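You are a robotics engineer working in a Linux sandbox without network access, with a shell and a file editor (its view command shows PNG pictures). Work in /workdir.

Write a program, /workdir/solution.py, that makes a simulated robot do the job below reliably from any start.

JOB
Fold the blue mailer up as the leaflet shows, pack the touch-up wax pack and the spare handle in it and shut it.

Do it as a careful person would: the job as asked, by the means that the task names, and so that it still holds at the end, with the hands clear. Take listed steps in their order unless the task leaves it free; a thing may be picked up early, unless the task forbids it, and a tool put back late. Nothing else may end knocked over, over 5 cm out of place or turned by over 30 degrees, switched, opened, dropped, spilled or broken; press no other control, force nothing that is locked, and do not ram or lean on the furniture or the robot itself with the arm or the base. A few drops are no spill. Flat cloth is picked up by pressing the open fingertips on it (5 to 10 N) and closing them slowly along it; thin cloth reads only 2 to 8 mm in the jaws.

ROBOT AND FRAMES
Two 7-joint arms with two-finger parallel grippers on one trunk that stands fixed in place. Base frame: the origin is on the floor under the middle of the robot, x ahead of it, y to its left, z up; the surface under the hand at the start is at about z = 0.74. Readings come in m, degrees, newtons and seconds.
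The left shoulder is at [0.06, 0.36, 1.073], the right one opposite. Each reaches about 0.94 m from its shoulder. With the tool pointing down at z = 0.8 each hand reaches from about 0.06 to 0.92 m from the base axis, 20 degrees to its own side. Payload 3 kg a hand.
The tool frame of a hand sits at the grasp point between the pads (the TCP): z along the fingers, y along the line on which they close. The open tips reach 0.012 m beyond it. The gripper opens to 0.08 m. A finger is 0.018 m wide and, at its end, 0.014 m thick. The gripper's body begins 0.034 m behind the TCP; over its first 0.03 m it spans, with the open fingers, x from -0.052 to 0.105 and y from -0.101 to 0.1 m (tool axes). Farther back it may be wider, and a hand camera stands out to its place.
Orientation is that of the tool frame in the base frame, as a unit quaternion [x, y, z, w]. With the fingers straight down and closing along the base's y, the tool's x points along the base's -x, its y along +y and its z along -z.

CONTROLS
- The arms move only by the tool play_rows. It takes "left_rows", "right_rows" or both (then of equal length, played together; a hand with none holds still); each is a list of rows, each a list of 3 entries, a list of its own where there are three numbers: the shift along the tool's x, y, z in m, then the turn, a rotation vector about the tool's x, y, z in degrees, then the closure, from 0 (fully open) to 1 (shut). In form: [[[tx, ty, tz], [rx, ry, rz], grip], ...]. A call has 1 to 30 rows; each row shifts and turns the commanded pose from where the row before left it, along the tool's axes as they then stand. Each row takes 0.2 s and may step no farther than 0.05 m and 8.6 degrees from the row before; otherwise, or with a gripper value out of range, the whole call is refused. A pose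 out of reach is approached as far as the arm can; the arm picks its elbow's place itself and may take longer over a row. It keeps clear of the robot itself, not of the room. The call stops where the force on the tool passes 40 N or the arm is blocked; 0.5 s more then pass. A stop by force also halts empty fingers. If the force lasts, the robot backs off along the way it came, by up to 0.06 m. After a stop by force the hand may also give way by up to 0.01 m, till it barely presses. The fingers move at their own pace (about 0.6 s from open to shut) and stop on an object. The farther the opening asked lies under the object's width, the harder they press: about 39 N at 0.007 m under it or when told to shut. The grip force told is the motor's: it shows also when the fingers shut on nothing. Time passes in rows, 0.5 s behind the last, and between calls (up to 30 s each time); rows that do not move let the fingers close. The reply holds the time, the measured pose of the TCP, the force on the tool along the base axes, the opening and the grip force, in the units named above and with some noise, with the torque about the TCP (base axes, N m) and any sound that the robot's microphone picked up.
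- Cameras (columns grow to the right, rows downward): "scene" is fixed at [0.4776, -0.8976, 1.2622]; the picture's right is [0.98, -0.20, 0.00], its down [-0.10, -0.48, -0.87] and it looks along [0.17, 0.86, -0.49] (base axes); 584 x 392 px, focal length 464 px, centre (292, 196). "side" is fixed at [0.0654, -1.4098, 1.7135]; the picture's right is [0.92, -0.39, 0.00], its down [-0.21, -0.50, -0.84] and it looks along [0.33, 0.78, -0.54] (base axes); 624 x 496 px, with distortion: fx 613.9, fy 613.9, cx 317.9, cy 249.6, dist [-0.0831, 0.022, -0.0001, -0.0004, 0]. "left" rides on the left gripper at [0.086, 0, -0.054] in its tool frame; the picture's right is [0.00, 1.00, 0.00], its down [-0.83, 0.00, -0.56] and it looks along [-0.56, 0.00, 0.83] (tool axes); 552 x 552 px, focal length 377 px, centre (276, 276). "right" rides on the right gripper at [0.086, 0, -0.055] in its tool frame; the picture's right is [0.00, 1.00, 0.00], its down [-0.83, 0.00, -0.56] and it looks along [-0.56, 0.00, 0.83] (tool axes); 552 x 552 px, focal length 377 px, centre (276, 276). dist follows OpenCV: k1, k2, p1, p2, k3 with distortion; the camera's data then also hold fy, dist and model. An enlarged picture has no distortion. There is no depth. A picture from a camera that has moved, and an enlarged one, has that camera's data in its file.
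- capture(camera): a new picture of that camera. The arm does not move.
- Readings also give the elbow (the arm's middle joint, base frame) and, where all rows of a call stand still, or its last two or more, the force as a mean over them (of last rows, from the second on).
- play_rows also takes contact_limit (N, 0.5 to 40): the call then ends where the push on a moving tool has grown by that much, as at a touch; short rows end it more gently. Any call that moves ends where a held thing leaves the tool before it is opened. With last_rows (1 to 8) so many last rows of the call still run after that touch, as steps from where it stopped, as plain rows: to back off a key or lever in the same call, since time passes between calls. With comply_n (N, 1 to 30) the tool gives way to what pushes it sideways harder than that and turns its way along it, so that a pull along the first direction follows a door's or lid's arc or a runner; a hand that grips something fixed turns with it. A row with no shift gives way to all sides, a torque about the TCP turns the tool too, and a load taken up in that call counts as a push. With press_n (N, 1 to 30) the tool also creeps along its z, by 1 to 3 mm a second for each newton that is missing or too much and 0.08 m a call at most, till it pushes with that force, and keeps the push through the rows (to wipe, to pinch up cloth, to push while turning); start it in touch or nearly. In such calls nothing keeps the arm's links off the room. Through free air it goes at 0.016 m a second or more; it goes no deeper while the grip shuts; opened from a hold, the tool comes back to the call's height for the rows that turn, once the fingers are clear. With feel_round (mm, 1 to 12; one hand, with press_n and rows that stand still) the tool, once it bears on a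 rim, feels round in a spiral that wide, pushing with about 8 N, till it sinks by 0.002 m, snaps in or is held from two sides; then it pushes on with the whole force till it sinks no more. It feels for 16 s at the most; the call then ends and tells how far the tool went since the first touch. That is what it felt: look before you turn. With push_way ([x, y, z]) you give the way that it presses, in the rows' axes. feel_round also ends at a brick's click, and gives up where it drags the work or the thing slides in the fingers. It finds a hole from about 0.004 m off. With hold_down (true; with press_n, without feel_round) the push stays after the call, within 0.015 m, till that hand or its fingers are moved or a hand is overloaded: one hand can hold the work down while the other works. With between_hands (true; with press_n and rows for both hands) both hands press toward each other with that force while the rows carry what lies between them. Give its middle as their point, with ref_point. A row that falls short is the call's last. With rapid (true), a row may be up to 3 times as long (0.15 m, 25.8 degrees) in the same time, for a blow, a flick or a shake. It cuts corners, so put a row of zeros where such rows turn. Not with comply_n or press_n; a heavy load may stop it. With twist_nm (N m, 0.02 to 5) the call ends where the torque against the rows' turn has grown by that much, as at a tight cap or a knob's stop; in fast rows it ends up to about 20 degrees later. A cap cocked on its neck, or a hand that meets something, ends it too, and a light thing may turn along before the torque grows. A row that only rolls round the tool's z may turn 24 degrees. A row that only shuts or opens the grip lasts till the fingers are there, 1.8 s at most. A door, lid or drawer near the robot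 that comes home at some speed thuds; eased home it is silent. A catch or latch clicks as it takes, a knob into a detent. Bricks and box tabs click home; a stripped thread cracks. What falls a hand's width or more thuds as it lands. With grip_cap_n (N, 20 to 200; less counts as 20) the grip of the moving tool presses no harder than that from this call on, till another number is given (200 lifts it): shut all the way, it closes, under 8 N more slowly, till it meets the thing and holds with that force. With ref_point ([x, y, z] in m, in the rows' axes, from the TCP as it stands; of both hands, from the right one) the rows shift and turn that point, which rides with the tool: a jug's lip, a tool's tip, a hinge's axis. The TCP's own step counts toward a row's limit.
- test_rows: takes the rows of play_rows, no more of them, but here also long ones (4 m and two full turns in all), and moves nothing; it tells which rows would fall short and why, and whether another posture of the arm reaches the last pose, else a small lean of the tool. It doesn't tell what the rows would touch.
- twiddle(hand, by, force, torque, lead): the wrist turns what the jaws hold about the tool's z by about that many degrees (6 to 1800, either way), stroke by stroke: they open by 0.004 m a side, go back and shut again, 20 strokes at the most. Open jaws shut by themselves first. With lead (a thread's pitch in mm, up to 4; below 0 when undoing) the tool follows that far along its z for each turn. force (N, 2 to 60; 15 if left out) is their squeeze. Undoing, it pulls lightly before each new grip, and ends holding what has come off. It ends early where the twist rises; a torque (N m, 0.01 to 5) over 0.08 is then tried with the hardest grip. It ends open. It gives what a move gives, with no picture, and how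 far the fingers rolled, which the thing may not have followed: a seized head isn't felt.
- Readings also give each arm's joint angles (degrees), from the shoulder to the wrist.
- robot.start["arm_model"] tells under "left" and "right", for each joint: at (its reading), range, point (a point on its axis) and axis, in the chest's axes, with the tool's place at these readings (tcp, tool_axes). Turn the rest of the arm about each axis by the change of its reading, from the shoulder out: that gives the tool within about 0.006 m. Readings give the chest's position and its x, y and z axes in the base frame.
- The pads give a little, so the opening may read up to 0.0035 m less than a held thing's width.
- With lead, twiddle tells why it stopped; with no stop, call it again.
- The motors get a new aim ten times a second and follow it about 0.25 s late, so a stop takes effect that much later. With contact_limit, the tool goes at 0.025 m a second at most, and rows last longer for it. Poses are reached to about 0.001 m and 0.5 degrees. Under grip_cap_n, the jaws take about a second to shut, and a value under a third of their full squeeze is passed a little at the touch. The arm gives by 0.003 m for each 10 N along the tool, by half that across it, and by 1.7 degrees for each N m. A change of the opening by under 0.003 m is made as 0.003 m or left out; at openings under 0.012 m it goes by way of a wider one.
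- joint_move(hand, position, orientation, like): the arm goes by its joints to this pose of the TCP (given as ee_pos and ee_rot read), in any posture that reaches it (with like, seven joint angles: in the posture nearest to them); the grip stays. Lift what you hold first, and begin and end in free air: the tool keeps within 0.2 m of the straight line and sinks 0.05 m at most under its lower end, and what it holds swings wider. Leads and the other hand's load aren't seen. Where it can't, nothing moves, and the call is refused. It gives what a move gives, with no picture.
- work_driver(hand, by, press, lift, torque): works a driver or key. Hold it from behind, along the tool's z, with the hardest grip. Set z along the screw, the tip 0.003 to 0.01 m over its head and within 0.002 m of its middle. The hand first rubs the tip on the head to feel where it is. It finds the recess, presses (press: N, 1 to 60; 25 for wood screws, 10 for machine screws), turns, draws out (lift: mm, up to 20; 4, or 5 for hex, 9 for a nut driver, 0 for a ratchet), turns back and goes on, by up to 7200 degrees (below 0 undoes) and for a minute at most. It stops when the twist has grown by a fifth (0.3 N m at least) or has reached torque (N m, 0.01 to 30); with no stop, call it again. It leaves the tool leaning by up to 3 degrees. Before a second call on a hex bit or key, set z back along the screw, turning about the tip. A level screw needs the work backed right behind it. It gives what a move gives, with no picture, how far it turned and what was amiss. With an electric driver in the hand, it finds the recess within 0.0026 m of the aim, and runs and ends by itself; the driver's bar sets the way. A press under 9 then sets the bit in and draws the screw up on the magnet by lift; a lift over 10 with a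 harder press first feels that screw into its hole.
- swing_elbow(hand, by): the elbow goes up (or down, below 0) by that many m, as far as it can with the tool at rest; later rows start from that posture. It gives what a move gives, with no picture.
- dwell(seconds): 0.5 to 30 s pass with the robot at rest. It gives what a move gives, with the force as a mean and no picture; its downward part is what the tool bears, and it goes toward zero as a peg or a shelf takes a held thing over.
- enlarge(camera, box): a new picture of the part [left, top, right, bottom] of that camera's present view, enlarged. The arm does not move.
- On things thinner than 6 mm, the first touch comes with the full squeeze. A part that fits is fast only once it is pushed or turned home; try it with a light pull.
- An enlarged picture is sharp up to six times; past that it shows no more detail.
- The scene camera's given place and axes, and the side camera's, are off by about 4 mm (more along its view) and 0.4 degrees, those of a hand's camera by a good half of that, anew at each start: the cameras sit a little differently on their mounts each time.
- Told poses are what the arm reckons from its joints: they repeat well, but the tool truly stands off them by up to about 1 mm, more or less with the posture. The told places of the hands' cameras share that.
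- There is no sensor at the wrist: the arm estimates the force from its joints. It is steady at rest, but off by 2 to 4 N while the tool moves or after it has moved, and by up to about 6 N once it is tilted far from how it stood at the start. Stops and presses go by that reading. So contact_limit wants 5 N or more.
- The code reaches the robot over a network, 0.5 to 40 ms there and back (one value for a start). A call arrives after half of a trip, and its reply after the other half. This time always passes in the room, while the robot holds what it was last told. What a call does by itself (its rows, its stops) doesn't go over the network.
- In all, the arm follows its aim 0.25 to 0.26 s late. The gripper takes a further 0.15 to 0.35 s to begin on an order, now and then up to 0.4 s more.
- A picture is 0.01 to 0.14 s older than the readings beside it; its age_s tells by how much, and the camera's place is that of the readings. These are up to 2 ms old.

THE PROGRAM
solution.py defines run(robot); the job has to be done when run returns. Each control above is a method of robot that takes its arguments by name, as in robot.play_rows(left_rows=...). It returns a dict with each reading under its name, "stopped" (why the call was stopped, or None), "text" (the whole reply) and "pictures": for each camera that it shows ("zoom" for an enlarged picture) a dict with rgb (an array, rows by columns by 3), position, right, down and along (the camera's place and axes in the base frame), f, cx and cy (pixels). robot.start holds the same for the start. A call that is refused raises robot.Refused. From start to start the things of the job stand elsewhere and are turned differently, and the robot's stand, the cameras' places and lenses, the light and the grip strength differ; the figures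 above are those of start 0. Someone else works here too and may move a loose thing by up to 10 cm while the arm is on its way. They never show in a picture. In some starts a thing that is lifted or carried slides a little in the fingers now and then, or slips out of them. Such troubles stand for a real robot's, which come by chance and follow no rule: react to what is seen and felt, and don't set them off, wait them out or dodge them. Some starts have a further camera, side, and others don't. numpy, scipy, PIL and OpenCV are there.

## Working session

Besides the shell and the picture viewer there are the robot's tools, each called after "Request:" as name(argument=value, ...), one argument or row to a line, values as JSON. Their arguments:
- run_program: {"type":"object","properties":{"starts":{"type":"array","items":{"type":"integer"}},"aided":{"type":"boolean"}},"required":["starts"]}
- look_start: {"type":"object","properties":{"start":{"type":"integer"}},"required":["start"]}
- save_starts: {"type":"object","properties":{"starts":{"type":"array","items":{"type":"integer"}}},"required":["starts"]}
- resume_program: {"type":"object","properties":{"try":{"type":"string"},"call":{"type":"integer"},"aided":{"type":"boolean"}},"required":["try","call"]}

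Start 0 reads:
t: 0.0
left_ee_pos: [0.646, 0.2167, 0.9856]
left_ee_rot: [0.0, 1.0, 0.0, 0.0]
left_wrist_force: [0.0, 0.0, 0.0]
left_moment: [0.0, 0.0, 0.0]
left_width: 0.0799
left_gripper_force: 0.1
left_joint angles: [8.5, 14.6, 5.6, 112.5, -1.8, 52.9, 15.0]
left_elbow: [0.216, 0.3288, 1.358]
right_ee_pos: [0.4739, -0.2713, 1.0624]
right_ee_rot: [0.0, 1.0, 0.0, 0.0]
right_wrist_force: [0.0, 0.0, 0.0]
right_moment: [0.0, 0.0, 0.0]
right_width: 0.0799
right_gripper_force: 0.2
right_joint angles: [5.7, -21.1, 6.1, 142.1, 2.6, 58.9, 10.0]
right_elbow: [0.0222, -0.355, 1.3971]
chest position: [-0.0001, 0.0001, 1.0728]
chest axes: [[1.0, 0.0, 0.0], [0.0, 1.0, 0.0], [0.0, 0.0, 1.0]]
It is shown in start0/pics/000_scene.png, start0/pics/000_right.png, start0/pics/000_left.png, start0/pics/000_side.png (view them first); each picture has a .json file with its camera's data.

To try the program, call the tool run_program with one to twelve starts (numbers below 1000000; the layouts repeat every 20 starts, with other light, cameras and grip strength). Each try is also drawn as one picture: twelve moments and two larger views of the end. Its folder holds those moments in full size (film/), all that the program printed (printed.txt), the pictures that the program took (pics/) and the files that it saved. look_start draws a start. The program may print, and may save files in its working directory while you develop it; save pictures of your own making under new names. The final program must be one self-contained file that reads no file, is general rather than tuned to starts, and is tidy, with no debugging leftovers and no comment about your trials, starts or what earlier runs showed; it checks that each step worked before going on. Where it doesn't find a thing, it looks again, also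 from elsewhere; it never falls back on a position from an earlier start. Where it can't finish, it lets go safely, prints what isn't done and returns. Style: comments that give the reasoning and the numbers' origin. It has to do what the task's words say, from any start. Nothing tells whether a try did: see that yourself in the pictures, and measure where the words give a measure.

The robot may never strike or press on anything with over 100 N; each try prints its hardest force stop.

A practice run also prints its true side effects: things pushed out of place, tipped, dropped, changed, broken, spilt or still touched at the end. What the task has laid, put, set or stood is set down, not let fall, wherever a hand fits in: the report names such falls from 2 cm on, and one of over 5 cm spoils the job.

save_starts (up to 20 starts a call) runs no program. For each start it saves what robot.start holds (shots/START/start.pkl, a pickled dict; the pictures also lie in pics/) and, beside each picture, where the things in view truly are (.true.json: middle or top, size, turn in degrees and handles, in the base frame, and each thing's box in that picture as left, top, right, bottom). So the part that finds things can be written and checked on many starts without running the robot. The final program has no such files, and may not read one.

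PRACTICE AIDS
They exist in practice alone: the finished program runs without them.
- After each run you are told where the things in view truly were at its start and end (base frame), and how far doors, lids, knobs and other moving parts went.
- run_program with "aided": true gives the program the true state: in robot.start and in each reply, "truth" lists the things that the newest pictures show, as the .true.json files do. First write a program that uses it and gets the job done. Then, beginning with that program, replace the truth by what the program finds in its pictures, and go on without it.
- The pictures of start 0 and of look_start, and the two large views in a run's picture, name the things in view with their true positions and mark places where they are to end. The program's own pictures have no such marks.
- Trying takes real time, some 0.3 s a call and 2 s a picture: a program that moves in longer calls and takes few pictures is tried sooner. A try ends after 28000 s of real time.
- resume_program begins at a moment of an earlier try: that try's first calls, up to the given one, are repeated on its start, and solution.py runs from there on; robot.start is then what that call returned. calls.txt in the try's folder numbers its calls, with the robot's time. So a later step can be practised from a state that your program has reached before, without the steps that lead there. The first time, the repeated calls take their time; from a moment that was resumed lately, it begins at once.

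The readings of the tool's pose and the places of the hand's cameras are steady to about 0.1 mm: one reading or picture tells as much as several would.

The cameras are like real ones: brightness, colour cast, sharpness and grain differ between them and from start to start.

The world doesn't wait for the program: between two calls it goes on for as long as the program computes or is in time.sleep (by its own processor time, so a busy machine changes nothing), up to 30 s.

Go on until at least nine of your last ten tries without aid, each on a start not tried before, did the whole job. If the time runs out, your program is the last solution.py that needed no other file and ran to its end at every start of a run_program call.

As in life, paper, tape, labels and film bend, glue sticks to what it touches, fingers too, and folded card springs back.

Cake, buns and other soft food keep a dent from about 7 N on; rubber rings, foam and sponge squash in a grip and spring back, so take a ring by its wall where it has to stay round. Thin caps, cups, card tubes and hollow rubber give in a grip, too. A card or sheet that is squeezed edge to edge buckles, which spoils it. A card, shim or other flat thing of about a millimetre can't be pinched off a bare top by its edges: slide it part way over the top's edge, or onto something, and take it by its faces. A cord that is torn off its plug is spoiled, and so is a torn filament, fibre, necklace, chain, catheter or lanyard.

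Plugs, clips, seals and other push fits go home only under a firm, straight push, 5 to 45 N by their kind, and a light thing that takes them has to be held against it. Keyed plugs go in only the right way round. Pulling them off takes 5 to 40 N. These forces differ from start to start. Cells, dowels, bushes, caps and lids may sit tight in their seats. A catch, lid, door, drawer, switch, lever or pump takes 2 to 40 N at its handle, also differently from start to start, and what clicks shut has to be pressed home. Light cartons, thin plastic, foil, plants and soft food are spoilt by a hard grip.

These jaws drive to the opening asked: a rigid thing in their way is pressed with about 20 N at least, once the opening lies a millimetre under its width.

```bash
cd /workdir; ls -laR . | head -60; cat start0/pics/*.json; nproc; free -g
```

```text
.:
total 16
drwxr-xr-x  4 agent agent 4096 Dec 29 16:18 .
drwxr-xr-x 22 root  root  4096 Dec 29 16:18 ..
drwxr-xr-x  2 agent agent 4096 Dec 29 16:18 pics
drwxr-xr-x  3 agent agent 4096 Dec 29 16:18 start0

./pics:
total 8
drwxr-xr-x 2 agent agent 4096 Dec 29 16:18 .
drwxr-xr-x 4 agent agent 4096 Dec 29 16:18 ..

./start0:
total 12
drwxr-xr-x 3 agent agent 4096 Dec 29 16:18 .
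drwxr-xr-x 4 agent agent 4096 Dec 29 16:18 ..
drwxr-xr-x 2 agent agent 4096 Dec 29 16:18 pics

./start0/pics:
total 1656
drwxr-xr-x 2 agent agent   4096 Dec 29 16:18 .
drwxr-xr-x 3 agent agent   4096 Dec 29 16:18 ..
-rw-r--r-- 1 agent agent    196 Jan  1  1970 000_left.json
-rw-r--r-- 1 agent agent 419924 Jan  1  1970 000_left.png
-rw-r--r-- 1 agent agent    198 Jan  1  1970 000_right.json
-rw-r--r-- 1 agent agent 379268 Jan  1  1970 000_right.png
-rw-r--r-- 1 agent agent    199 Jan  1  1970 000_scene.json
-rw-r--r-- 1 agent agent 406470 Jan  1  1970 000_scene.png
-rw-r--r-- 1 agent agent    277 Jan  1  1970 000_side.json
-rw-r--r-- 1 agent agent 455085 Jan  1  1970 000_side.png
{"position": [0.561, 0.2173, 1.0405], "right": [-0.0002, 1.0, -0.0004], "down": [0.8269, 0.0004, 0.5623], "along": [0.5623, -0.0002, -0.8269], "f": 376.8, "cx": 276.0, "cy": 276.0, "age_s": 0.018}{"position": [0.3886, -0.2711, 1.1162], "right": [0.0005, 1.0, -0.0005], "down": [0.8274, -0.0001, 0.5615], "along": [0.5615, -0.0008, -0.8274], "f": 376.8, "cx": 276.0, "cy": 276.0, "age_s": 0.023}{"position": [0.4776, -0.8976, 1.2622], "right": [0.9807, -0.1953, 0.0], "down": [-0.0955, -0.4798, -0.8722], "along": [0.1703, 0.8554, -0.4892], "f": 464.5, "cx": 292.0, "cy": 196.0, "age_s": 0.068}{"position": [0.0654, -1.4098, 1.7135], "right": [0.9214, -0.3886, 0.0], "down": [-0.2096, -0.4968, -0.8422], "along": [0.3273, 0.776, -0.5392], "f": 613.9, "cx": 317.9, "cy": 249.6, "fy": 613.9, "dist": [-0.0831, 0.022, -0.0001, -0.0004, 0], "model": "radial", "age_s": 0.073}2
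               total        used        free      shared  buff/cache   available
Mem:               3           0           3           0           0           3
Swap:              0           0           0
```

View /workdir/start0/pics/000_scene.png

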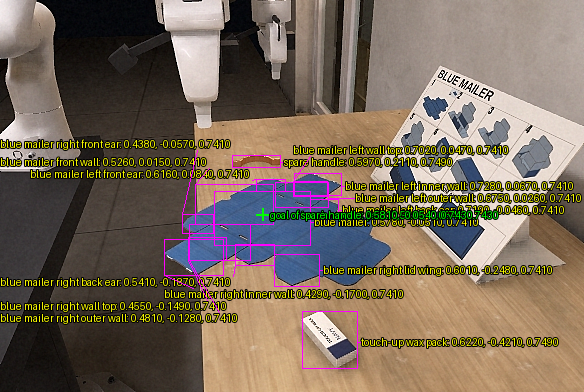

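View /workdir/start0/pics/000_right.png

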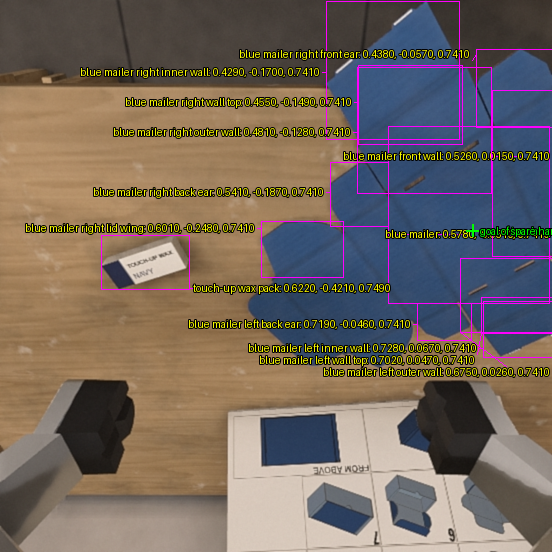

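View /workdir/start0/pics/000_left.png

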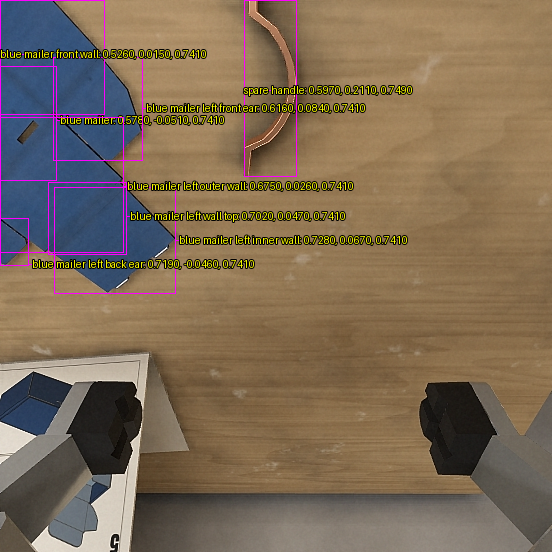

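View /workdir/start0/pics/000_side.png

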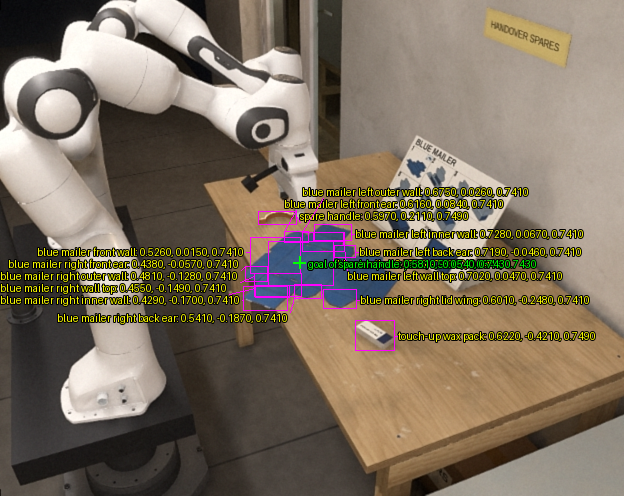

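Request:
save_starts(
  starts=[0,1,2,3,4,5,6,7,8,9,10,11,12,13,14,15,16,17,18,19],
)

```text
shots/0: start.pkl, pics/000_scene.true.json, pics/000_right.true.json, pics/000_left.true.json, pics/000_side.true.json
shots/1: start.pkl, pics/000_scene.true.json, pics/000_right.true.json, pics/000_left.true.json, pics/000_side.true.json
shots/2: start.pkl, pics/000_scene.true.json, pics/000_right.true.json, pics/000_left.true.json, pics/000_side.true.json
shots/3: start.pkl, pics/000_scene.true.json, pics/000_right.true.json, pics/000_left.true.json, pics/000_side.true.json
shots/4: start.pkl, pics/000_scene.true.json, pics/000_right.true.json, pics/000_left.true.json, pics/000_side.true.json
shots/5: start.pkl, pics/000_scene.true.json, pics/000_right.true.json, pics/000_left.true.json, pics/000_side.true.json
shots/6: start.pkl, pics/000_scene.true.json, pics/000_right.true.json, pics/000_left.true.json, pics/000_side.true.json
shots/7: start.pkl, pics/000_scene.true.json, pics/000_right.true.json, pics/000_left.true.json, pics/000_side.true.json
shots/8: start.pkl, pics/000_scene.true.json, pics/000_right.true.json, pics/000_left.true.json, pics/000_side.true.json
shots/9: start.pkl, pics/000_scene.true.json, pics/000_right.true.json, pics/000_left.true.json, pics/000_side.true.json
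shots/10: start.pkl, pics/000_scene.true.json, pics/000_right.true.json, pics/000_left.true.json, pics/000_side.true.json
shots/11: start.pkl, pics/000_scene.true.json, pics/000_right.true.json, pics/000_left.true.json, pics/000_side.true.json
shots/12: start.pkl, pics/000_scene.true.json, pics/000_right.true.json, pics/000_left.true.json, pics/000_side.true.json
shots/13: start.pkl, pics/000_scene.true.json, pics/000_right.true.json, pics/000_left.true.json, pics/000_side.true.json
shots/14: start.pkl, pics/000_scene.true.json, pics/000_right.true.json, pics/000_left.true.json, pics/000_side.true.json
shots/15: start.pkl, pics/000_scene.true.json, pics/000_right.true.json, pics/000_left.true.json, pics/000_side.true.json
shots/16: start.pkl, pics/000_scene.true.json, pics/000_right.true.json, pics/000_left.true.json, pics/000_side.true.json
shots/17: start.pkl, pics/000_scene.true.json, pics/000_right.true.json, pics/000_left.true.json, pics/000_side.true.json
shots/18: start.pkl, pics/000_scene.true.json, pics/000_right.true.json, pics/000_left.true.json, pics/000_side.true.json
shots/19: start.pkl, pics/000_scene.true.json, pics/000_right.true.json, pics/000_left.true.json, pics/000_side.true.json
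```

```bash
cd /workdir; ls shots/0 shots/0/pics; python3 -c "
import pickle,json
d=pickle.load(open('shots/0/start.pkl','rb'))
for k,v in d.items():
    if k=='pictures':
        for c,p in v.items(): print(c,{a:(b if a!='rgb' else b.shape) for a,b in p.items()})
    else: print(k,':',v)
print()
t=json.load(open('shots/0/pics/000_scene.true.json'))
print(type(t))
for x in (t if isinstance(t,list) else t.items()): print(x)
"; python3 -V; pip list 2>/dev/null
```

```text
shots/0:
pics
start.pkl

shots/0/pics:
000_left.json
000_left.png
000_left.true.json
000_right.json
000_right.png
000_right.true.json
000_scene.json
000_scene.png
000_scene.true.json
000_side.json
000_side.png
000_side.true.json
stopped : None
text : t: 0.0
left_ee_pos: [0.646, 0.2167, 0.9856]
left_ee_rot: [0.0, 1.0, 0.0, 0.0]
left_wrist_force: [0.0, 0.0, 0.0]
left_moment: [0.0, 0.0, 0.0]
left_width: 0.0799
left_gripper_force: 0.1
left_joint angles: [8.5, 14.6, 5.6, 112.5, -1.8, 52.9, 15.0]
left_elbow: [0.216, 0.3288, 1.358]
right_ee_pos: [0.4739, -0.2713, 1.0624]
right_ee_rot: [0.0, 1.0, 0.0, 0.0]
right_wrist_force: [0.0, 0.0, 0.0]
right_moment: [0.0, 0.0, 0.0]
right_width: 0.0799
right_gripper_force: 0.2
right_joint angles: [5.7, -21.1, 6.1, 142.1, 2.6, 58.9, 10.0]
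right_elbow: [0.0222, -0.355, 1.3971]
chest position: [-0.0001, 0.0001, 1.0728]
chest axes: [[1.0, 0.0, 0.0], [0.0, 1.0, 0.0], [0.0, 0.0, 1.0]]
t : 0.0
left_ee_pos : [0.646, 0.2167, 0.9856]
left_ee_rot : [0.0, 1.0, 0.0, 0.0]
left_wrist_force : [0.0, 0.0, 0.0]
left_moment : [0.0, 0.0, 0.0]
left_width : 0.0799
left_gripper_force : 0.1
left_joint angles : [8.5, 14.6, 5.6, 112.5, -1.8, 52.9, 15.0]
left_elbow : [0.216, 0.3288, 1.358]
right_ee_pos : [0.4739, -0.2713, 1.0624]
right_ee_rot : [0.0, 1.0, 0.0, 0.0]
right_wrist_force : [0.0, 0.0, 0.0]
right_moment : [0.0, 0.0, 0.0]
right_width : 0.0799
right_gripper_force : 0.2
right_joint angles : [5.7, -21.1, 6.1, 142.1, 2.6, 58.9, 10.0]
right_elbow : [0.0222, -0.355, 1.3971]
chest position : [-0.0001, 0.0001, 1.0728]
chest axes : [[1.0, 0.0, 0.0], [0.0, 1.0, 0.0], [0.0, 0.0, 1.0]]
scene {'position': array([ 0.4776, -0.8976,  1.2622]), 'right': array([ 0.9807, -0.1953,  0.    ]), 'down': array([-0.0955, -0.4798, -0.8722]), 'along': array([ 0.1703,  0.8554, -0.4892]), 'f': 464.5, 'cx': 292.0, 'cy': 196.0, 'age_s': 0.068, 'rgb': (392, 584, 3)}
right {'position': array([ 0.3886, -0.2711,  1.1162]), 'right': array([ 5.e-04,  1.e+00, -5.e-04]), 'down': array([ 8.274e-01, -1.000e-04,  5.615e-01]), 'along': array([ 5.615e-01, -8.000e-04, -8.274e-01]), 'f': 376.8, 'cx': 276.0, 'cy': 276.0, 'age_s': 0.023, 'rgb': (552, 552, 3)}
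left {'position': array([0.561 , 0.2173, 1.0405]), 'right': array([-2.e-04,  1.e+00, -4.e-04]), 'down': array([8.269e-01, 4.000e-04, 5.623e-01]), 'along': array([ 5.623e-01, -2.000e-04, -8.269e-01]), 'f': 376.8, 'cx': 276.0, 'cy': 276.0, 'age_s': 0.018, 'rgb': (552, 552, 3)}
side {'position': array([ 0.0654, -1.4098,  1.7135]), 'right': array([ 0.9214, -0.3886,  0.    ]), 'down': array([-0.2096, -0.4968, -0.8422]), 'along': array([ 0.3273,  0.776 , -0.5392]), 'f': 613.9, 'cx': 317.9, 'cy': 249.6, 'fy': 613.9, 'dist': array([-0.0831,  0.022 , -0.0001, -0.0004,  0.    ]), 'model': 'radial', 'age_s': 0.073, 'rgb': (496, 624, 3)}
arm_model : {'left': {'at': [8.47, 14.59, 5.57, 112.52, -1.78, 52.95, 14.95], 'range': [[-164.0, 164.0], [-99.0, 99.0], [-164.0, 164.0], [6.0, 174.0], [-164.0, 164.0], [-33.0, 179.0], [-209.0, 119.0]], 'point': [[0.06, 0.36, 0.0], [0.06, 0.36, 0.0], [0.1387, 0.3483, 0.3058], [0.2161, 0.3286, 0.2851], [0.561, 0.2393, 0.1197], [0.561, 0.2393, 0.1197], [0.6461, 0.2167, 0.0128]], 'axis': [[0.0, 0.0, -1.0], [0.1474, 0.9891, 0.0], [-0.2491, 0.0371, -0.9678], [0.2396, 0.9706, -0.0245], [-0.7714, 0.2056, 0.6022], [0.2578, 0.9662, 0.0003], [-0.0005, -0.0002, 1.0]], 'slides': [False, False, False, False, False, False, False], 'tcp': [0.6461, 0.2167, -0.0872], 'tool_axes': [[-1.0, -0.0002, -0.0005], [-0.0002, 1.0, 0.0002], [0.0005, 0.0002, -1.0]]}, 'right': {'at': [5.65, -21.06, 6.1, 142.08, 2.56, 58.93, 10.03], 'range': [[-164.0, 164.0], [-99.0, 99.0], [-164.0, 164.0], [6.0, 174.0], [-164.0, 164.0], [-33.0, 179.0], [-209.0, 119.0]], 'point': [[0.06, -0.36, 0.0], [0.06, -0.36, 0.0], [-0.053, -0.3712, 0.2949], [0.0223, -0.3549, 0.3244], [0.3874, -0.2866, 0.1966], [0.3874, -0.2866, 0.1966], [0.474, -0.2713, 0.0895]], 'axis': [[0.0, 0.0, 1.0], [-0.0985, 0.9951, 0.0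], [-0.3576, -0.0354, 0.9332], [-0.1966, 0.9797, -0.0382], [0.8432, 0.1491, -0.5166], [-0.1741, 0.9847, 0.0001], [-0.0006, 0.0, -1.0]], 'slides': [False, False, False, False, False, False, False], 'tcp': [0.4739, -0.2713, -0.0105], 'tool_axes': [[-1.0, 0.0001, 0.0006], [0.0001, 1.0, 0.0], [-0.0006, 0.0, -1.0]]}}

<class 'dict'>
('time_s', 0.0)
('things', [{'name': 'blue mailer', 'centre': [0.578, -0.051, 0.741], 'size': [0.186, 0.108, 0.003], 'yaw': -142.0, 'tilt': 0, 'foot_top_z': [0.74, 0.743], 'box': [214, 191, 310, 245]}, {'name': 'touch-up wax pack', 'centre': [0.622, -0.421, 0.749], 'size': [0.09, 0.036, 0.018], 'yaw': 110.0, 'tilt': 0, 'foot_top_z': [0.74, 0.758], 'box': [302, 311, 357, 368]}, {'name': 'blue mailer inside', 'top': [0.581, -0.054, 0.743], 'size': [0.142, 0.081], 'yaw': -142.0}, {'name': 'spare handle', 'centre': [0.597, 0.211, 0.749], 'size': [0.125, 0.033, 0.018], 'yaw': 175.0, 'tilt': 0, 'foot_top_z': [0.74, 0.758], 'handles': [[0.598, 0.225, 0.749]], 'box': [232, 155, 280, 167]}, {'name': 'blue mailer left front ear', 'centre': [0.616, 0.084, 0.741], 'handles': [[0.632, 0.093, 0.741]], 'moves': 'turns', 'axis': [0.62, -0.78, 0.0], 'pivot': [0.596, 0.071, 0.741], 'now': -0.0, 'shut_open': [90.0, 0.0], 'box': [256, 179, 285, 191]}, {'name': 'blue mailer left inner wall', 'centre': [0.728, 0.067, 0.741], 'handles': [[0.745, 0.081, 0.741]], 'moves': 'turns', 'axis': [0.62, -0.78, 0.0], 'pivot': [0.705, 0.049, 0.741], 'now': 0.0, 'shut_open': [90.0, 0.0], 'box': [294, 173, 341, 195]}, {'name': 'blue mailer left wall top', 'centre': [0.702, 0.047, 0.741], 'moves': 'turns', 'axis': [0.62, -0.78, 0.0], 'pivot': [0.699, 0.045, 0.741], 'now': 0.0, 'shut_open': [90.0, 0.0], 'box': [293, 181, 327, 196]}, {'name': 'blue mailer left outer wall', 'centre': [0.675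, 0.026, 0.741], 'moves': 'turns', 'axis': [0.62, -0.78, 0.0], 'pivot': [0.651, 0.007, 0.741], 'now': -0.0, 'shut_open': [90.0, 0.0], 'box': [275, 182, 328, 207]}, {'name': 'blue mailer front wall', 'centre': [0.526, 0.015, 0.741], 'moves': 'turns', 'axis': [0.78, 0.62, 0.0], 'pivot': [0.545, -0.009, 0.741], 'now': 0.0, 'shut_open': [90.0, 0.0], 'box': [195, 184, 273, 224]}, {'name': 'blue mailer right back ear', 'centre': [0.541, -0.187, 0.741], 'handles': [[0.524, -0.195, 0.741]], 'moves': 'turns', 'axis': [-0.62, 0.78, 0.0], 'pivot': [0.561, -0.174, 0.741], 'now': 0.0, 'shut_open': [90.0, 0.0], 'box': [235, 244, 274, 265]}, {'name': 'blue mailer right inner wall', 'centre': [0.429, -0.17, 0.741], 'handles': [[0.411, -0.184, 0.741]], 'moves': 'turns', 'axis': [-0.62, 0.78, 0.0], 'pivot': [0.452, -0.151, 0.741], 'now': -0.0, 'shut_open': [90.0, 0.0], 'box': [164, 239, 223, 275]}, {'name': 'blue mailer right wall top', 'centre': [0.455, -0.149, 0.741], 'moves': 'turns', 'axis': [-0.62, 0.78, 0.0], 'pivot': [0.457, -0.147, 0.741], 'now': -0.0, 'shut_open': [90.0, 0.0], 'box': [188, 237, 226, 260]}, {'name': 'blue mailer right lid wing', 'centre': [0.601, -0.248, 0.741], 'handles': [[0.591, -0.269, 0.741]], 'moves': 'turns', 'axis': [-0.62, 0.78, 0.0], 'pivot': [0.617, -0.232, 0.741], 'now': 0.0, 'shut_open': [90.0, 0.0], 'box': [274, 254, 319, 286]}, {'name': 'blue mailer right outer wall', 'centre': [0.481, -0.128, 0.741], 'moves': 'turns', 'axis': [-0.62, 0.78, 0.0], 'pivot': [0.505, -0.109, 0.741], 'now': -0.0, 'shut_open': [90.0, 0.0], 'box': [189, 224, 250, 260]}, {'name': 'blue mailer left back ear', 'centre': [0.719, -0.046, 0.741], 'handles': [[0.731, -0.031, 0.741]], 'moves': 'turns', 'axis': [0.62, -0.78, 0.0], 'pivot': [0.702, -0.062, 0.741], 'now': 0.0, 'shut_open':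 [90.0, 0.0], 'box': [310, 199, 338, 216]}, {'name': 'blue mailer right front ear', 'centre': [0.438, -0.057, 0.741], 'handles': [[0.426, -0.071, 0.741]], 'moves': 'turns', 'axis': [-0.62, 0.78, 0.0], 'pivot': [0.455, -0.04, 0.741], 'now': -0.0, 'shut_open': [90.0, 0.0], 'box': [182, 214, 213, 233]}])
Python 3.13.15
```

```bash
cd /workdir; python3 -c "
import pickle,json,glob
for s in range(20):
    d=pickle.load(open(f'shots/{s}/start.pkl','rb'))
    T={}
    for f in glob.glob(f'shots/{s}/pics/*.true.json'):
        for x in json.load(open(f))['things']: T[x['name']]=x
    print('START',s,list(d['pictures']),d['left_ee_pos'],d['right_ee_pos'],d['chest position'], d['pictures']['scene']['position'])
    for n,x in T.items():
        if 'moves' not in x: print('   ',n,{k:v for k,v in x.items() if k not in('name','box','tilt')})
    print('    parts',len([n for n in T if 'moves' in T[n]]))
"; python3 -c "
import numpy,scipy,cv2,PIL; print(numpy.__version__,scipy.__version__,cv2.__version__,PIL.__version__)
import importlib
for m in ['mujoco','matplotlib','numba','skimage','sklearn','torch']:
    try: importlib.import_module(m); print(m,'ok')
    except Exception as e: print(m,'no')
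"
```

```text
START 0 ['scene', 'right', 'left', 'side'] [0.646, 0.2167, 0.9856] [0.4739, -0.2713, 1.0624] [-0.0001, 0.0001, 1.0728] [ 0.4776 -0.8976  1.2622]
    blue mailer {'centre': [0.578, -0.051, 0.741], 'size': [0.186, 0.108, 0.003], 'yaw': -142.0, 'foot_top_z': [0.74, 0.743]}
    touch-up wax pack {'centre': [0.622, -0.421, 0.749], 'size': [0.09, 0.036, 0.018], 'yaw': 110.0, 'foot_top_z': [0.74, 0.758]}
    blue mailer inside {'top': [0.581, -0.054, 0.743], 'size': [0.142, 0.081], 'yaw': -142.0}
    spare handle {'centre': [0.597, 0.211, 0.749], 'size': [0.125, 0.033, 0.018], 'yaw': 175.0, 'foot_top_z': [0.74, 0.758], 'handles': [[0.598, 0.225, 0.749]]}
    parts 12
START 1 ['scene', 'right', 'left', 'side'] [0.5122, 0.2156, 1.079] [0.6188, -0.1703, 1.0644] [-0.0, -0.0002, 1.0732] [0.3612 0.8847 1.2215]
    blue mailer {'centre': [0.618, 0.028, 0.741], 'size': [0.186, 0.108, 0.003], 'yaw': -172.0, 'foot_top_z': [0.74, 0.743]}
    touch-up wax pack {'centre': [0.531, -0.268, 0.749], 'size': [0.09, 0.036, 0.018], 'yaw': -47.0, 'foot_top_z': [0.74, 0.758]}
    blue mailer inside {'top': [0.618, 0.025, 0.743], 'size': [0.142, 0.081], 'yaw': -172.0}
    spare handle {'centre': [0.684, 0.35, 0.749], 'size': [0.125, 0.033, 0.018], 'yaw': 131.0, 'foot_top_z': [0.74, 0.758], 'handles': [[0.695, 0.36, 0.749]]}
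    parts 12
START 2 ['scene', 'right', 'left', 'side'] [0.4441, 0.7412, 0.995] [0.6403, -0.1913, 1.0425] [-0.0, -0.0001, 1.0729] [ 0.0846 -0.5938  1.1753]
    blue mailer {'centre': [0.614, 0.023, 0.741], 'size': [0.186, 0.108, 0.003], 'yaw': -56.0, 'foot_top_z': [0.74, 0.743]}
    touch-up wax pack {'centre': [0.644, -0.27, 0.749], 'size': [0.09, 0.036, 0.018], 'yaw': -83.0, 'foot_top_z': [0.74, 0.758]}
    blue mailer inside {'top': [0.618, 0.026, 0.743], 'size': [0.142, 0.081], 'yaw': -56.0}
    spare handle {'centre': [0.814, 0.302, 0.749], 'size': [0.125, 0.033, 0.018], 'yaw': -153.0, 'foot_top_z': [0.74, 0.758], 'handles': [[0.807, 0.315, 0.749]]}
    parts 11
START 3 ['scene', 'right', 'left', 'side'] [0.4788, 0.0791, 1.0041] [0.4017, -0.3554, 0.9778] [0.0, 0.0001, 1.0731] [ 0.2062 -1.3496  1.3398]
    blue mailer {'centre': [0.641, -0.166, 0.741], 'size': [0.186, 0.108, 0.003], 'yaw': 132.0, 'foot_top_z': [0.74, 0.743]}
    touch-up wax pack {'centre': [0.522, -0.474, 0.749], 'size': [0.09, 0.036, 0.018], 'yaw': 132.0, 'foot_top_z': [0.74, 0.758]}
    blue mailer inside {'top': [0.638, -0.169, 0.743], 'size': [0.142, 0.081], 'yaw': 132.0}
    spare handle {'centre': [0.646, 0.173, 0.749], 'size': [0.125, 0.033, 0.018], 'yaw': 1.0, 'foot_top_z': [0.74, 0.758], 'handles': [[0.647, 0.158, 0.749]]}
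    parts 12
START 4 ['scene', 'right', 'left', 'side'] [0.5711, 0.1557, 1.0063] [0.3417, -0.671, 1.0016] [-0.0001, -0.0001, 1.073] [0.3987 0.68   1.1634]
    blue mailer {'centre': [0.612, -0.032, 0.741], 'size': [0.186, 0.108, 0.003], 'yaw': -85.0, 'foot_top_z': [0.74, 0.743]}
    touch-up wax pack {'centre': [0.696, -0.341, 0.749], 'size': [0.09, 0.036, 0.018], 'yaw': 76.0, 'foot_top_z': [0.74, 0.758]}
    blue mailer inside {'top': [0.616, -0.032, 0.743], 'size': [0.142, 0.081], 'yaw': -85.0}
    spare handle {'centre': [0.811, 0.152, 0.749], 'size': [0.125, 0.033, 0.018], 'yaw': -1.0, 'foot_top_z': [0.74, 0.758], 'handles': [[0.81, 0.138, 0.749]]}
    parts 12
START 5 ['scene', 'right', 'left', 'side'] [0.4794, 0.0715, 1.0345] [0.5365, -0.3501, 1.0532] [0.0, 0.0002, 1.073] [ 0.0488 -0.8087  1.1807]
    blue mailer {'centre': [0.592, -0.147, 0.741], 'size': [0.186, 0.108, 0.003], 'yaw': -66.0, 'foot_top_z': [0.74, 0.743]}
    touch-up wax pack {'centre': [0.54, -0.447, 0.749], 'size': [0.09, 0.036, 0.018], 'yaw': -150.0, 'foot_top_z': [0.74, 0.758]}
    blue mailer inside {'top': [0.596, -0.146, 0.743], 'size': [0.142, 0.081], 'yaw': -66.0}
    spare handle {'centre': [0.711, 0.24, 0.749], 'size': [0.125, 0.033, 0.018], 'yaw': -163.0, 'foot_top_z': [0.74, 0.758], 'handles': [[0.707, 0.253, 0.749]]}
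    parts 12
START 6 ['scene', 'right', 'left', 'side'] [0.5993, 0.3483, 0.9812] [0.6096, -0.2748, 1.0667] [0.0, 0.0, 1.0729] [ 0.0922 -0.636   1.2333]
    blue mailer {'centre': [0.582, 0.053, 0.741], 'size': [0.186, 0.108, 0.003], 'yaw': -140.0, 'foot_top_z': [0.74, 0.743]}
    touch-up wax pack {'centre': [0.666, -0.348, 0.749], 'size': [0.09, 0.036, 0.018], 'yaw': 30.0, 'foot_top_z': [0.74, 0.758]}
    blue mailer inside {'top': [0.585, 0.05, 0.743], 'size': [0.142, 0.081], 'yaw': -140.0}
    spare handle {'centre': [0.74, 0.389, 0.749], 'size': [0.125, 0.033, 0.018], 'yaw': 68.0, 'foot_top_z': [0.74, 0.758], 'handles': [[0.753, 0.383, 0.749]]}
    parts 12
START 7 ['scene', 'right', 'left', 'side'] [0.6312, 0.2117, 1.0271] [0.504, -0.1999, 1.0399] [0.0001, -0.0, 1.073] [ 0.1175 -0.7636  1.1144]
    blue mailer {'centre': [0.685, 0.013, 0.741], 'size': [0.186, 0.108, 0.003], 'yaw': 139.0, 'foot_top_z': [0.74, 0.743]}
    touch-up wax pack {'centre': [0.832, -0.311, 0.749], 'size': [0.09, 0.036, 0.018], 'yaw': 129.0, 'foot_top_z': [0.74, 0.758]}
    blue mailer inside {'top': [0.682, 0.01, 0.743], 'size': [0.142, 0.081], 'yaw': 139.0}
    spare handle {'centre': [0.539, 0.306, 0.749], 'size': [0.125, 0.033, 0.018], 'yaw': 25.0, 'foot_top_z': [0.74, 0.758], 'handles': [[0.545, 0.293, 0.749]]}
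    parts 12
START 8 ['scene', 'right', 'left', 'side'] [0.3239, 0.6859, 0.9741] [0.541, -0.0987, 1.0696] [0.0001, -0.0001, 1.073] [ 0.2579 -0.7408  1.3502]
    blue mailer {'centre': [0.679, 0.167, 0.741], 'size': [0.186, 0.108, 0.003], 'yaw': 136.0, 'foot_top_z': [0.74, 0.743]}
    touch-up wax pack {'centre': [0.68, -0.315, 0.749], 'size': [0.09, 0.036, 0.018], 'yaw': 66.0, 'foot_top_z': [0.74, 0.758]}
    blue mailer inside {'top': [0.676, 0.164, 0.743], 'size': [0.142, 0.081], 'yaw': 136.0}
    spare handle {'centre': [0.838, 0.312, 0.749], 'size': [0.125, 0.033, 0.018], 'yaw': -75.0, 'foot_top_z': [0.74, 0.758], 'handles': [[0.824, 0.309, 0.749]]}
    parts 10
START 9 ['scene', 'right', 'left', 'side'] [0.6806, 0.1432, 0.9906] [0.5569, -0.3746, 0.9828] [0.0002, 0.0, 1.073] [ 0.5012 -0.9821  1.2302]
    blue mailer {'centre': [0.667, -0.207, 0.741], 'size': [0.186, 0.108, 0.003], 'yaw': 26.0, 'foot_top_z': [0.74, 0.743]}
    touch-up wax pack {'centre': [0.68, -0.497, 0.749], 'size': [0.09, 0.036, 0.018], 'yaw': -21.0, 'foot_top_z': [0.74, 0.758]}
    blue mailer inside {'top': [0.665, -0.203, 0.743], 'size': [0.142, 0.081], 'yaw': 26.0}
    spare handle {'centre': [0.691, 0.174, 0.749], 'size': [0.125, 0.033, 0.018], 'yaw': 66.0, 'foot_top_z': [0.74, 0.758], 'handles': [[0.704, 0.169, 0.749]]}
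    parts 12
START 10 ['scene', 'right', 'left', 'side'] [0.6443, 0.2286, 1.0619] [0.4272, -0.2995, 1.0107] [0.0001, -0.0001, 1.0729] [0.3694 0.7623 1.0886]
    blue mailer {'centre': [0.719, -0.121, 0.741], 'size': [0.186, 0.108, 0.003], 'yaw': 117.0, 'foot_top_z': [0.74, 0.743]}
    touch-up wax pack {'centre': [0.651, -0.392, 0.749], 'size': [0.09, 0.036, 0.018], 'yaw': -32.0, 'foot_top_z': [0.74, 0.758]}
    blue mailer inside {'top': [0.716, -0.123, 0.743], 'size': [0.142, 0.081], 'yaw': 117.0}
    spare handle {'centre': [0.641, 0.242, 0.749], 'size': [0.125, 0.033, 0.018], 'yaw': 126.0, 'foot_top_z': [0.74, 0.758], 'handles': [[0.652, 0.251, 0.749]]}
    parts 12
START 11 ['scene', 'right', 'left', 'side'] [0.54, 0.0907, 1.002] [0.4846, -0.2904, 1.0823] [0.0, -0.0001, 1.0732] [ 0.2319 -0.8179  1.3041]
    blue mailer {'centre': [0.641, -0.158, 0.741], 'size': [0.186, 0.108, 0.003], 'yaw': 30.0, 'foot_top_z': [0.74, 0.743]}
    touch-up wax pack {'centre': [0.599, -0.393, 0.749], 'size': [0.09, 0.036, 0.018], 'yaw': -61.0, 'foot_top_z': [0.74, 0.758]}
    blue mailer inside {'top': [0.639, -0.155, 0.743], 'size': [0.142, 0.081], 'yaw': 30.0}
    spare handle {'centre': [0.656, 0.278, 0.749], 'size': [0.125, 0.033, 0.018], 'yaw': 118.0, 'foot_top_z': [0.74, 0.758], 'handles': [[0.669, 0.285, 0.749]]}
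    parts 12
START 12 ['scene', 'right', 'left', 'side'] [0.5145, 0.1388, 0.9986] [0.6005, -0.2912, 0.973] [0.0001, 0.0, 1.0732] [0.2439 0.726  1.1597]
    blue mailer {'centre': [0.593, -0.059, 0.741], 'size': [0.186, 0.108, 0.003], 'yaw': -67.0, 'foot_top_z': [0.74, 0.743]}
    touch-up wax pack {'centre': [0.524, -0.449, 0.749], 'size': [0.09, 0.036, 0.018], 'yaw': -76.0, 'foot_top_z': [0.74, 0.758]}
    blue mailer inside {'top': [0.597, -0.057, 0.743], 'size': [0.142, 0.081], 'yaw': -67.0}
    spare handle {'centre': [0.656, 0.232, 0.749], 'size': [0.125, 0.033, 0.018], 'yaw': 56.0, 'foot_top_z': [0.74, 0.758], 'handles': [[0.668, 0.224, 0.749]]}
    parts 12
START 13 ['scene', 'right', 'left', 'side'] [0.4072, 0.0542, 1.0786] [0.5725, -0.3453, 1.0311] [-0.0, -0.0001, 1.073] [ 0.1628 -0.9425  1.1011]
    blue mailer {'centre': [0.615, -0.113, 0.741], 'size': [0.186, 0.108, 0.003], 'yaw': -167.0, 'foot_top_z': [0.74, 0.743]}
    touch-up wax pack {'centre': [0.705, -0.484, 0.749], 'size': [0.09, 0.036, 0.018], 'yaw': 38.0, 'foot_top_z': [0.74, 0.758]}
    blue mailer inside {'top': [0.616, -0.117, 0.743], 'size': [0.142, 0.081], 'yaw': -167.0}
    spare handle {'centre': [0.554, 0.245, 0.749], 'size': [0.125, 0.033, 0.018], 'yaw': -91.0, 'foot_top_z': [0.74, 0.758], 'handles': [[0.539, 0.245, 0.749]]}
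    parts 12
START 14 ['scene', 'right', 'left', 'side'] [0.6197, 0.2332, 1.0655] [0.3458, -0.6673, 0.977] [-0.0001, -0.0001, 1.0732] [0.1133 0.568  1.2598]
    blue mailer {'centre': [0.644, -0.04, 0.741], 'size': [0.186, 0.108, 0.003], 'yaw': -142.0, 'foot_top_z': [0.74, 0.743]}
    touch-up wax pack {'centre': [0.649, -0.34, 0.749], 'size': [0.09, 0.036, 0.018], 'yaw': 10.0, 'foot_top_z': [0.74, 0.758]}
    blue mailer inside {'top': [0.647, -0.043, 0.743], 'size': [0.142, 0.081], 'yaw': -142.0}
    spare handle {'centre': [0.91, 0.211, 0.749], 'size': [0.125, 0.033, 0.018], 'yaw': 156.0, 'foot_top_z': [0.74, 0.758], 'handles': [[0.915, 0.224, 0.749]]}
    parts 6
START 15 ['scene', 'right', 'left', 'side'] [0.6176, 0.2944, 1.0666] [0.5827, -0.2951, 1.07] [0.0001, -0.0, 1.0728] [-0.1397  0.8077  1.3881]
    blue mailer {'centre': [0.694, -0.038, 0.741], 'size': [0.186, 0.108, 0.003], 'yaw': 135.0, 'foot_top_z': [0.74, 0.743]}
    touch-up wax pack {'centre': [0.878, -0.341, 0.749], 'size': [0.09, 0.036, 0.018], 'yaw': 117.0, 'foot_top_z': [0.74, 0.758]}
    blue mailer inside {'top': [0.691, -0.04, 0.743], 'size': [0.142, 0.081], 'yaw': 135.0}
    spare handle {'centre': [0.771, 0.381, 0.749], 'size': [0.125, 0.033, 0.018], 'yaw': 7.0, 'foot_top_z': [0.74, 0.758], 'handles': [[0.772, 0.367, 0.749]]}
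    parts 12
START 16 ['scene', 'right', 'left', 'side'] [0.4082, 0.0449, 1.0714] [0.5307, -0.4418, 1.0378] [0.0001, 0.0, 1.0728] [0.2263 0.648  1.0524]
    blue mailer {'centre': [0.646, -0.15, 0.741], 'size': [0.186, 0.108, 0.003], 'yaw': -112.0, 'foot_top_z': [0.74, 0.743]}
    touch-up wax pack {'centre': [0.704, -0.405, 0.749], 'size': [0.09, 0.036, 0.018], 'yaw': 20.0, 'foot_top_z': [0.74, 0.758]}
    blue mailer inside {'top': [0.65, -0.152, 0.743], 'size': [0.142, 0.081], 'yaw': -112.0}
    spare handle {'centre': [0.593, 0.144, 0.749], 'size': [0.125, 0.033, 0.018], 'yaw': -134.0, 'foot_top_z': [0.74, 0.758], 'handles': [[0.583, 0.154, 0.749]]}
    parts 11
START 17 ['scene', 'right', 'left', 'side'] [0.5754, 0.2099, 1.0558] [0.6125, -0.2844, 0.9929] [0.0001, -0.0002, 1.0732] [0.679  0.8016 1.1305]
    blue mailer {'centre': [0.561, -0.113, 0.741], 'size': [0.186, 0.108, 0.003], 'yaw': -79.0, 'foot_top_z': [0.74, 0.743]}
    touch-up wax pack {'centre': [0.794, -0.278, 0.749], 'size': [0.09, 0.036, 0.018], 'yaw': 121.0, 'foot_top_z': [0.74, 0.758]}
    blue mailer inside {'top': [0.565, -0.112, 0.743], 'size': [0.142, 0.081], 'yaw': -79.0}
    spare handle {'centre': [0.777, 0.221, 0.749], 'size': [0.125, 0.033, 0.018], 'yaw': -84.0, 'foot_top_z': [0.74, 0.758], 'handles': [[0.763, 0.22, 0.749]]}
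    parts 12
START 18 ['scene', 'right', 'left', 'side'] [0.6401, 0.173, 1.0813] [0.2942, -0.7087, 1.0674] [-0.0002, -0.0, 1.073] [0.0769 0.5313 1.3111]
    blue mailer {'centre': [0.621, -0.169, 0.741], 'size': [0.186, 0.108, 0.003], 'yaw': -107.0, 'foot_top_z': [0.74, 0.743]}
    touch-up wax pack {'centre': [0.806, -0.45, 0.749], 'size': [0.09, 0.036, 0.018], 'yaw': 116.0, 'foot_top_z': [0.74, 0.758]}
    blue mailer inside {'top': [0.625, -0.17, 0.743], 'size': [0.142, 0.081], 'yaw': -107.0}
    spare handle {'centre': [0.691, 0.171, 0.749], 'size': [0.125, 0.033, 0.018], 'yaw': -17.0, 'foot_top_z': [0.74, 0.758], 'handles': [[0.686, 0.157, 0.749]]}
    parts 5
START 19 ['scene', 'right', 'left', 'side'] [0.6697, 0.1598, 1.0095] [0.5312, -0.3706, 1.019] [-0.0, 0.0003, 1.0729] [0.5687 0.838  1.175 ]
    blue mailer {'centre': [0.681, -0.153, 0.741], 'size': [0.186, 0.108, 0.003], 'yaw': 5.0, 'foot_top_z': [0.74, 0.743]}
    touch-up wax pack {'centre': [0.759, -0.361, 0.749], 'size': [0.09, 0.036, 0.018], 'yaw': -13.0, 'foot_top_z': [0.74, 0.758]}
    blue mailer inside {'top': [0.681, -0.149, 0.743], 'size': [0.142, 0.081], 'yaw': 5.0}
    spare handle {'centre': [0.811, 0.333, 0.749], 'size': [0.125, 0.033, 0.018], 'yaw': 105.0, 'foot_top_z': [0.74, 0.758], 'handles': [[0.824, 0.337, 0.749]]}
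    parts 12
2.3.5 1.16.1 4.12.0 12.3.0
mujoco ok
matplotlib no
numba no
skimage no
sklearn no
torch no
```

```bash
cd /workdir; mkdir -p view; python3 -c "
import pickle,numpy as np,cv2
ims=[]
for s in range(20):
    d=pickle.load(open(f'shots/{s}/start.pkl','rb'))
    im=cv2.resize(d['pictures']['scene']['rgb'],(584,392)).copy()
    cv2.putText(im,str(s),(10,30),0,1,(255,255,0),2)
    ims.append(im)
for k in range(0,20,6):
    g=(ims[k:k+6]+[ims[0]*0]*6)[:6]
    cv2.imwrite(f'view/sc{k}.png',np.vstack([np.hstack(g[:3]),np.hstack(g[3:])])[:,:,::-1])
"
```

```text
(no output)
```

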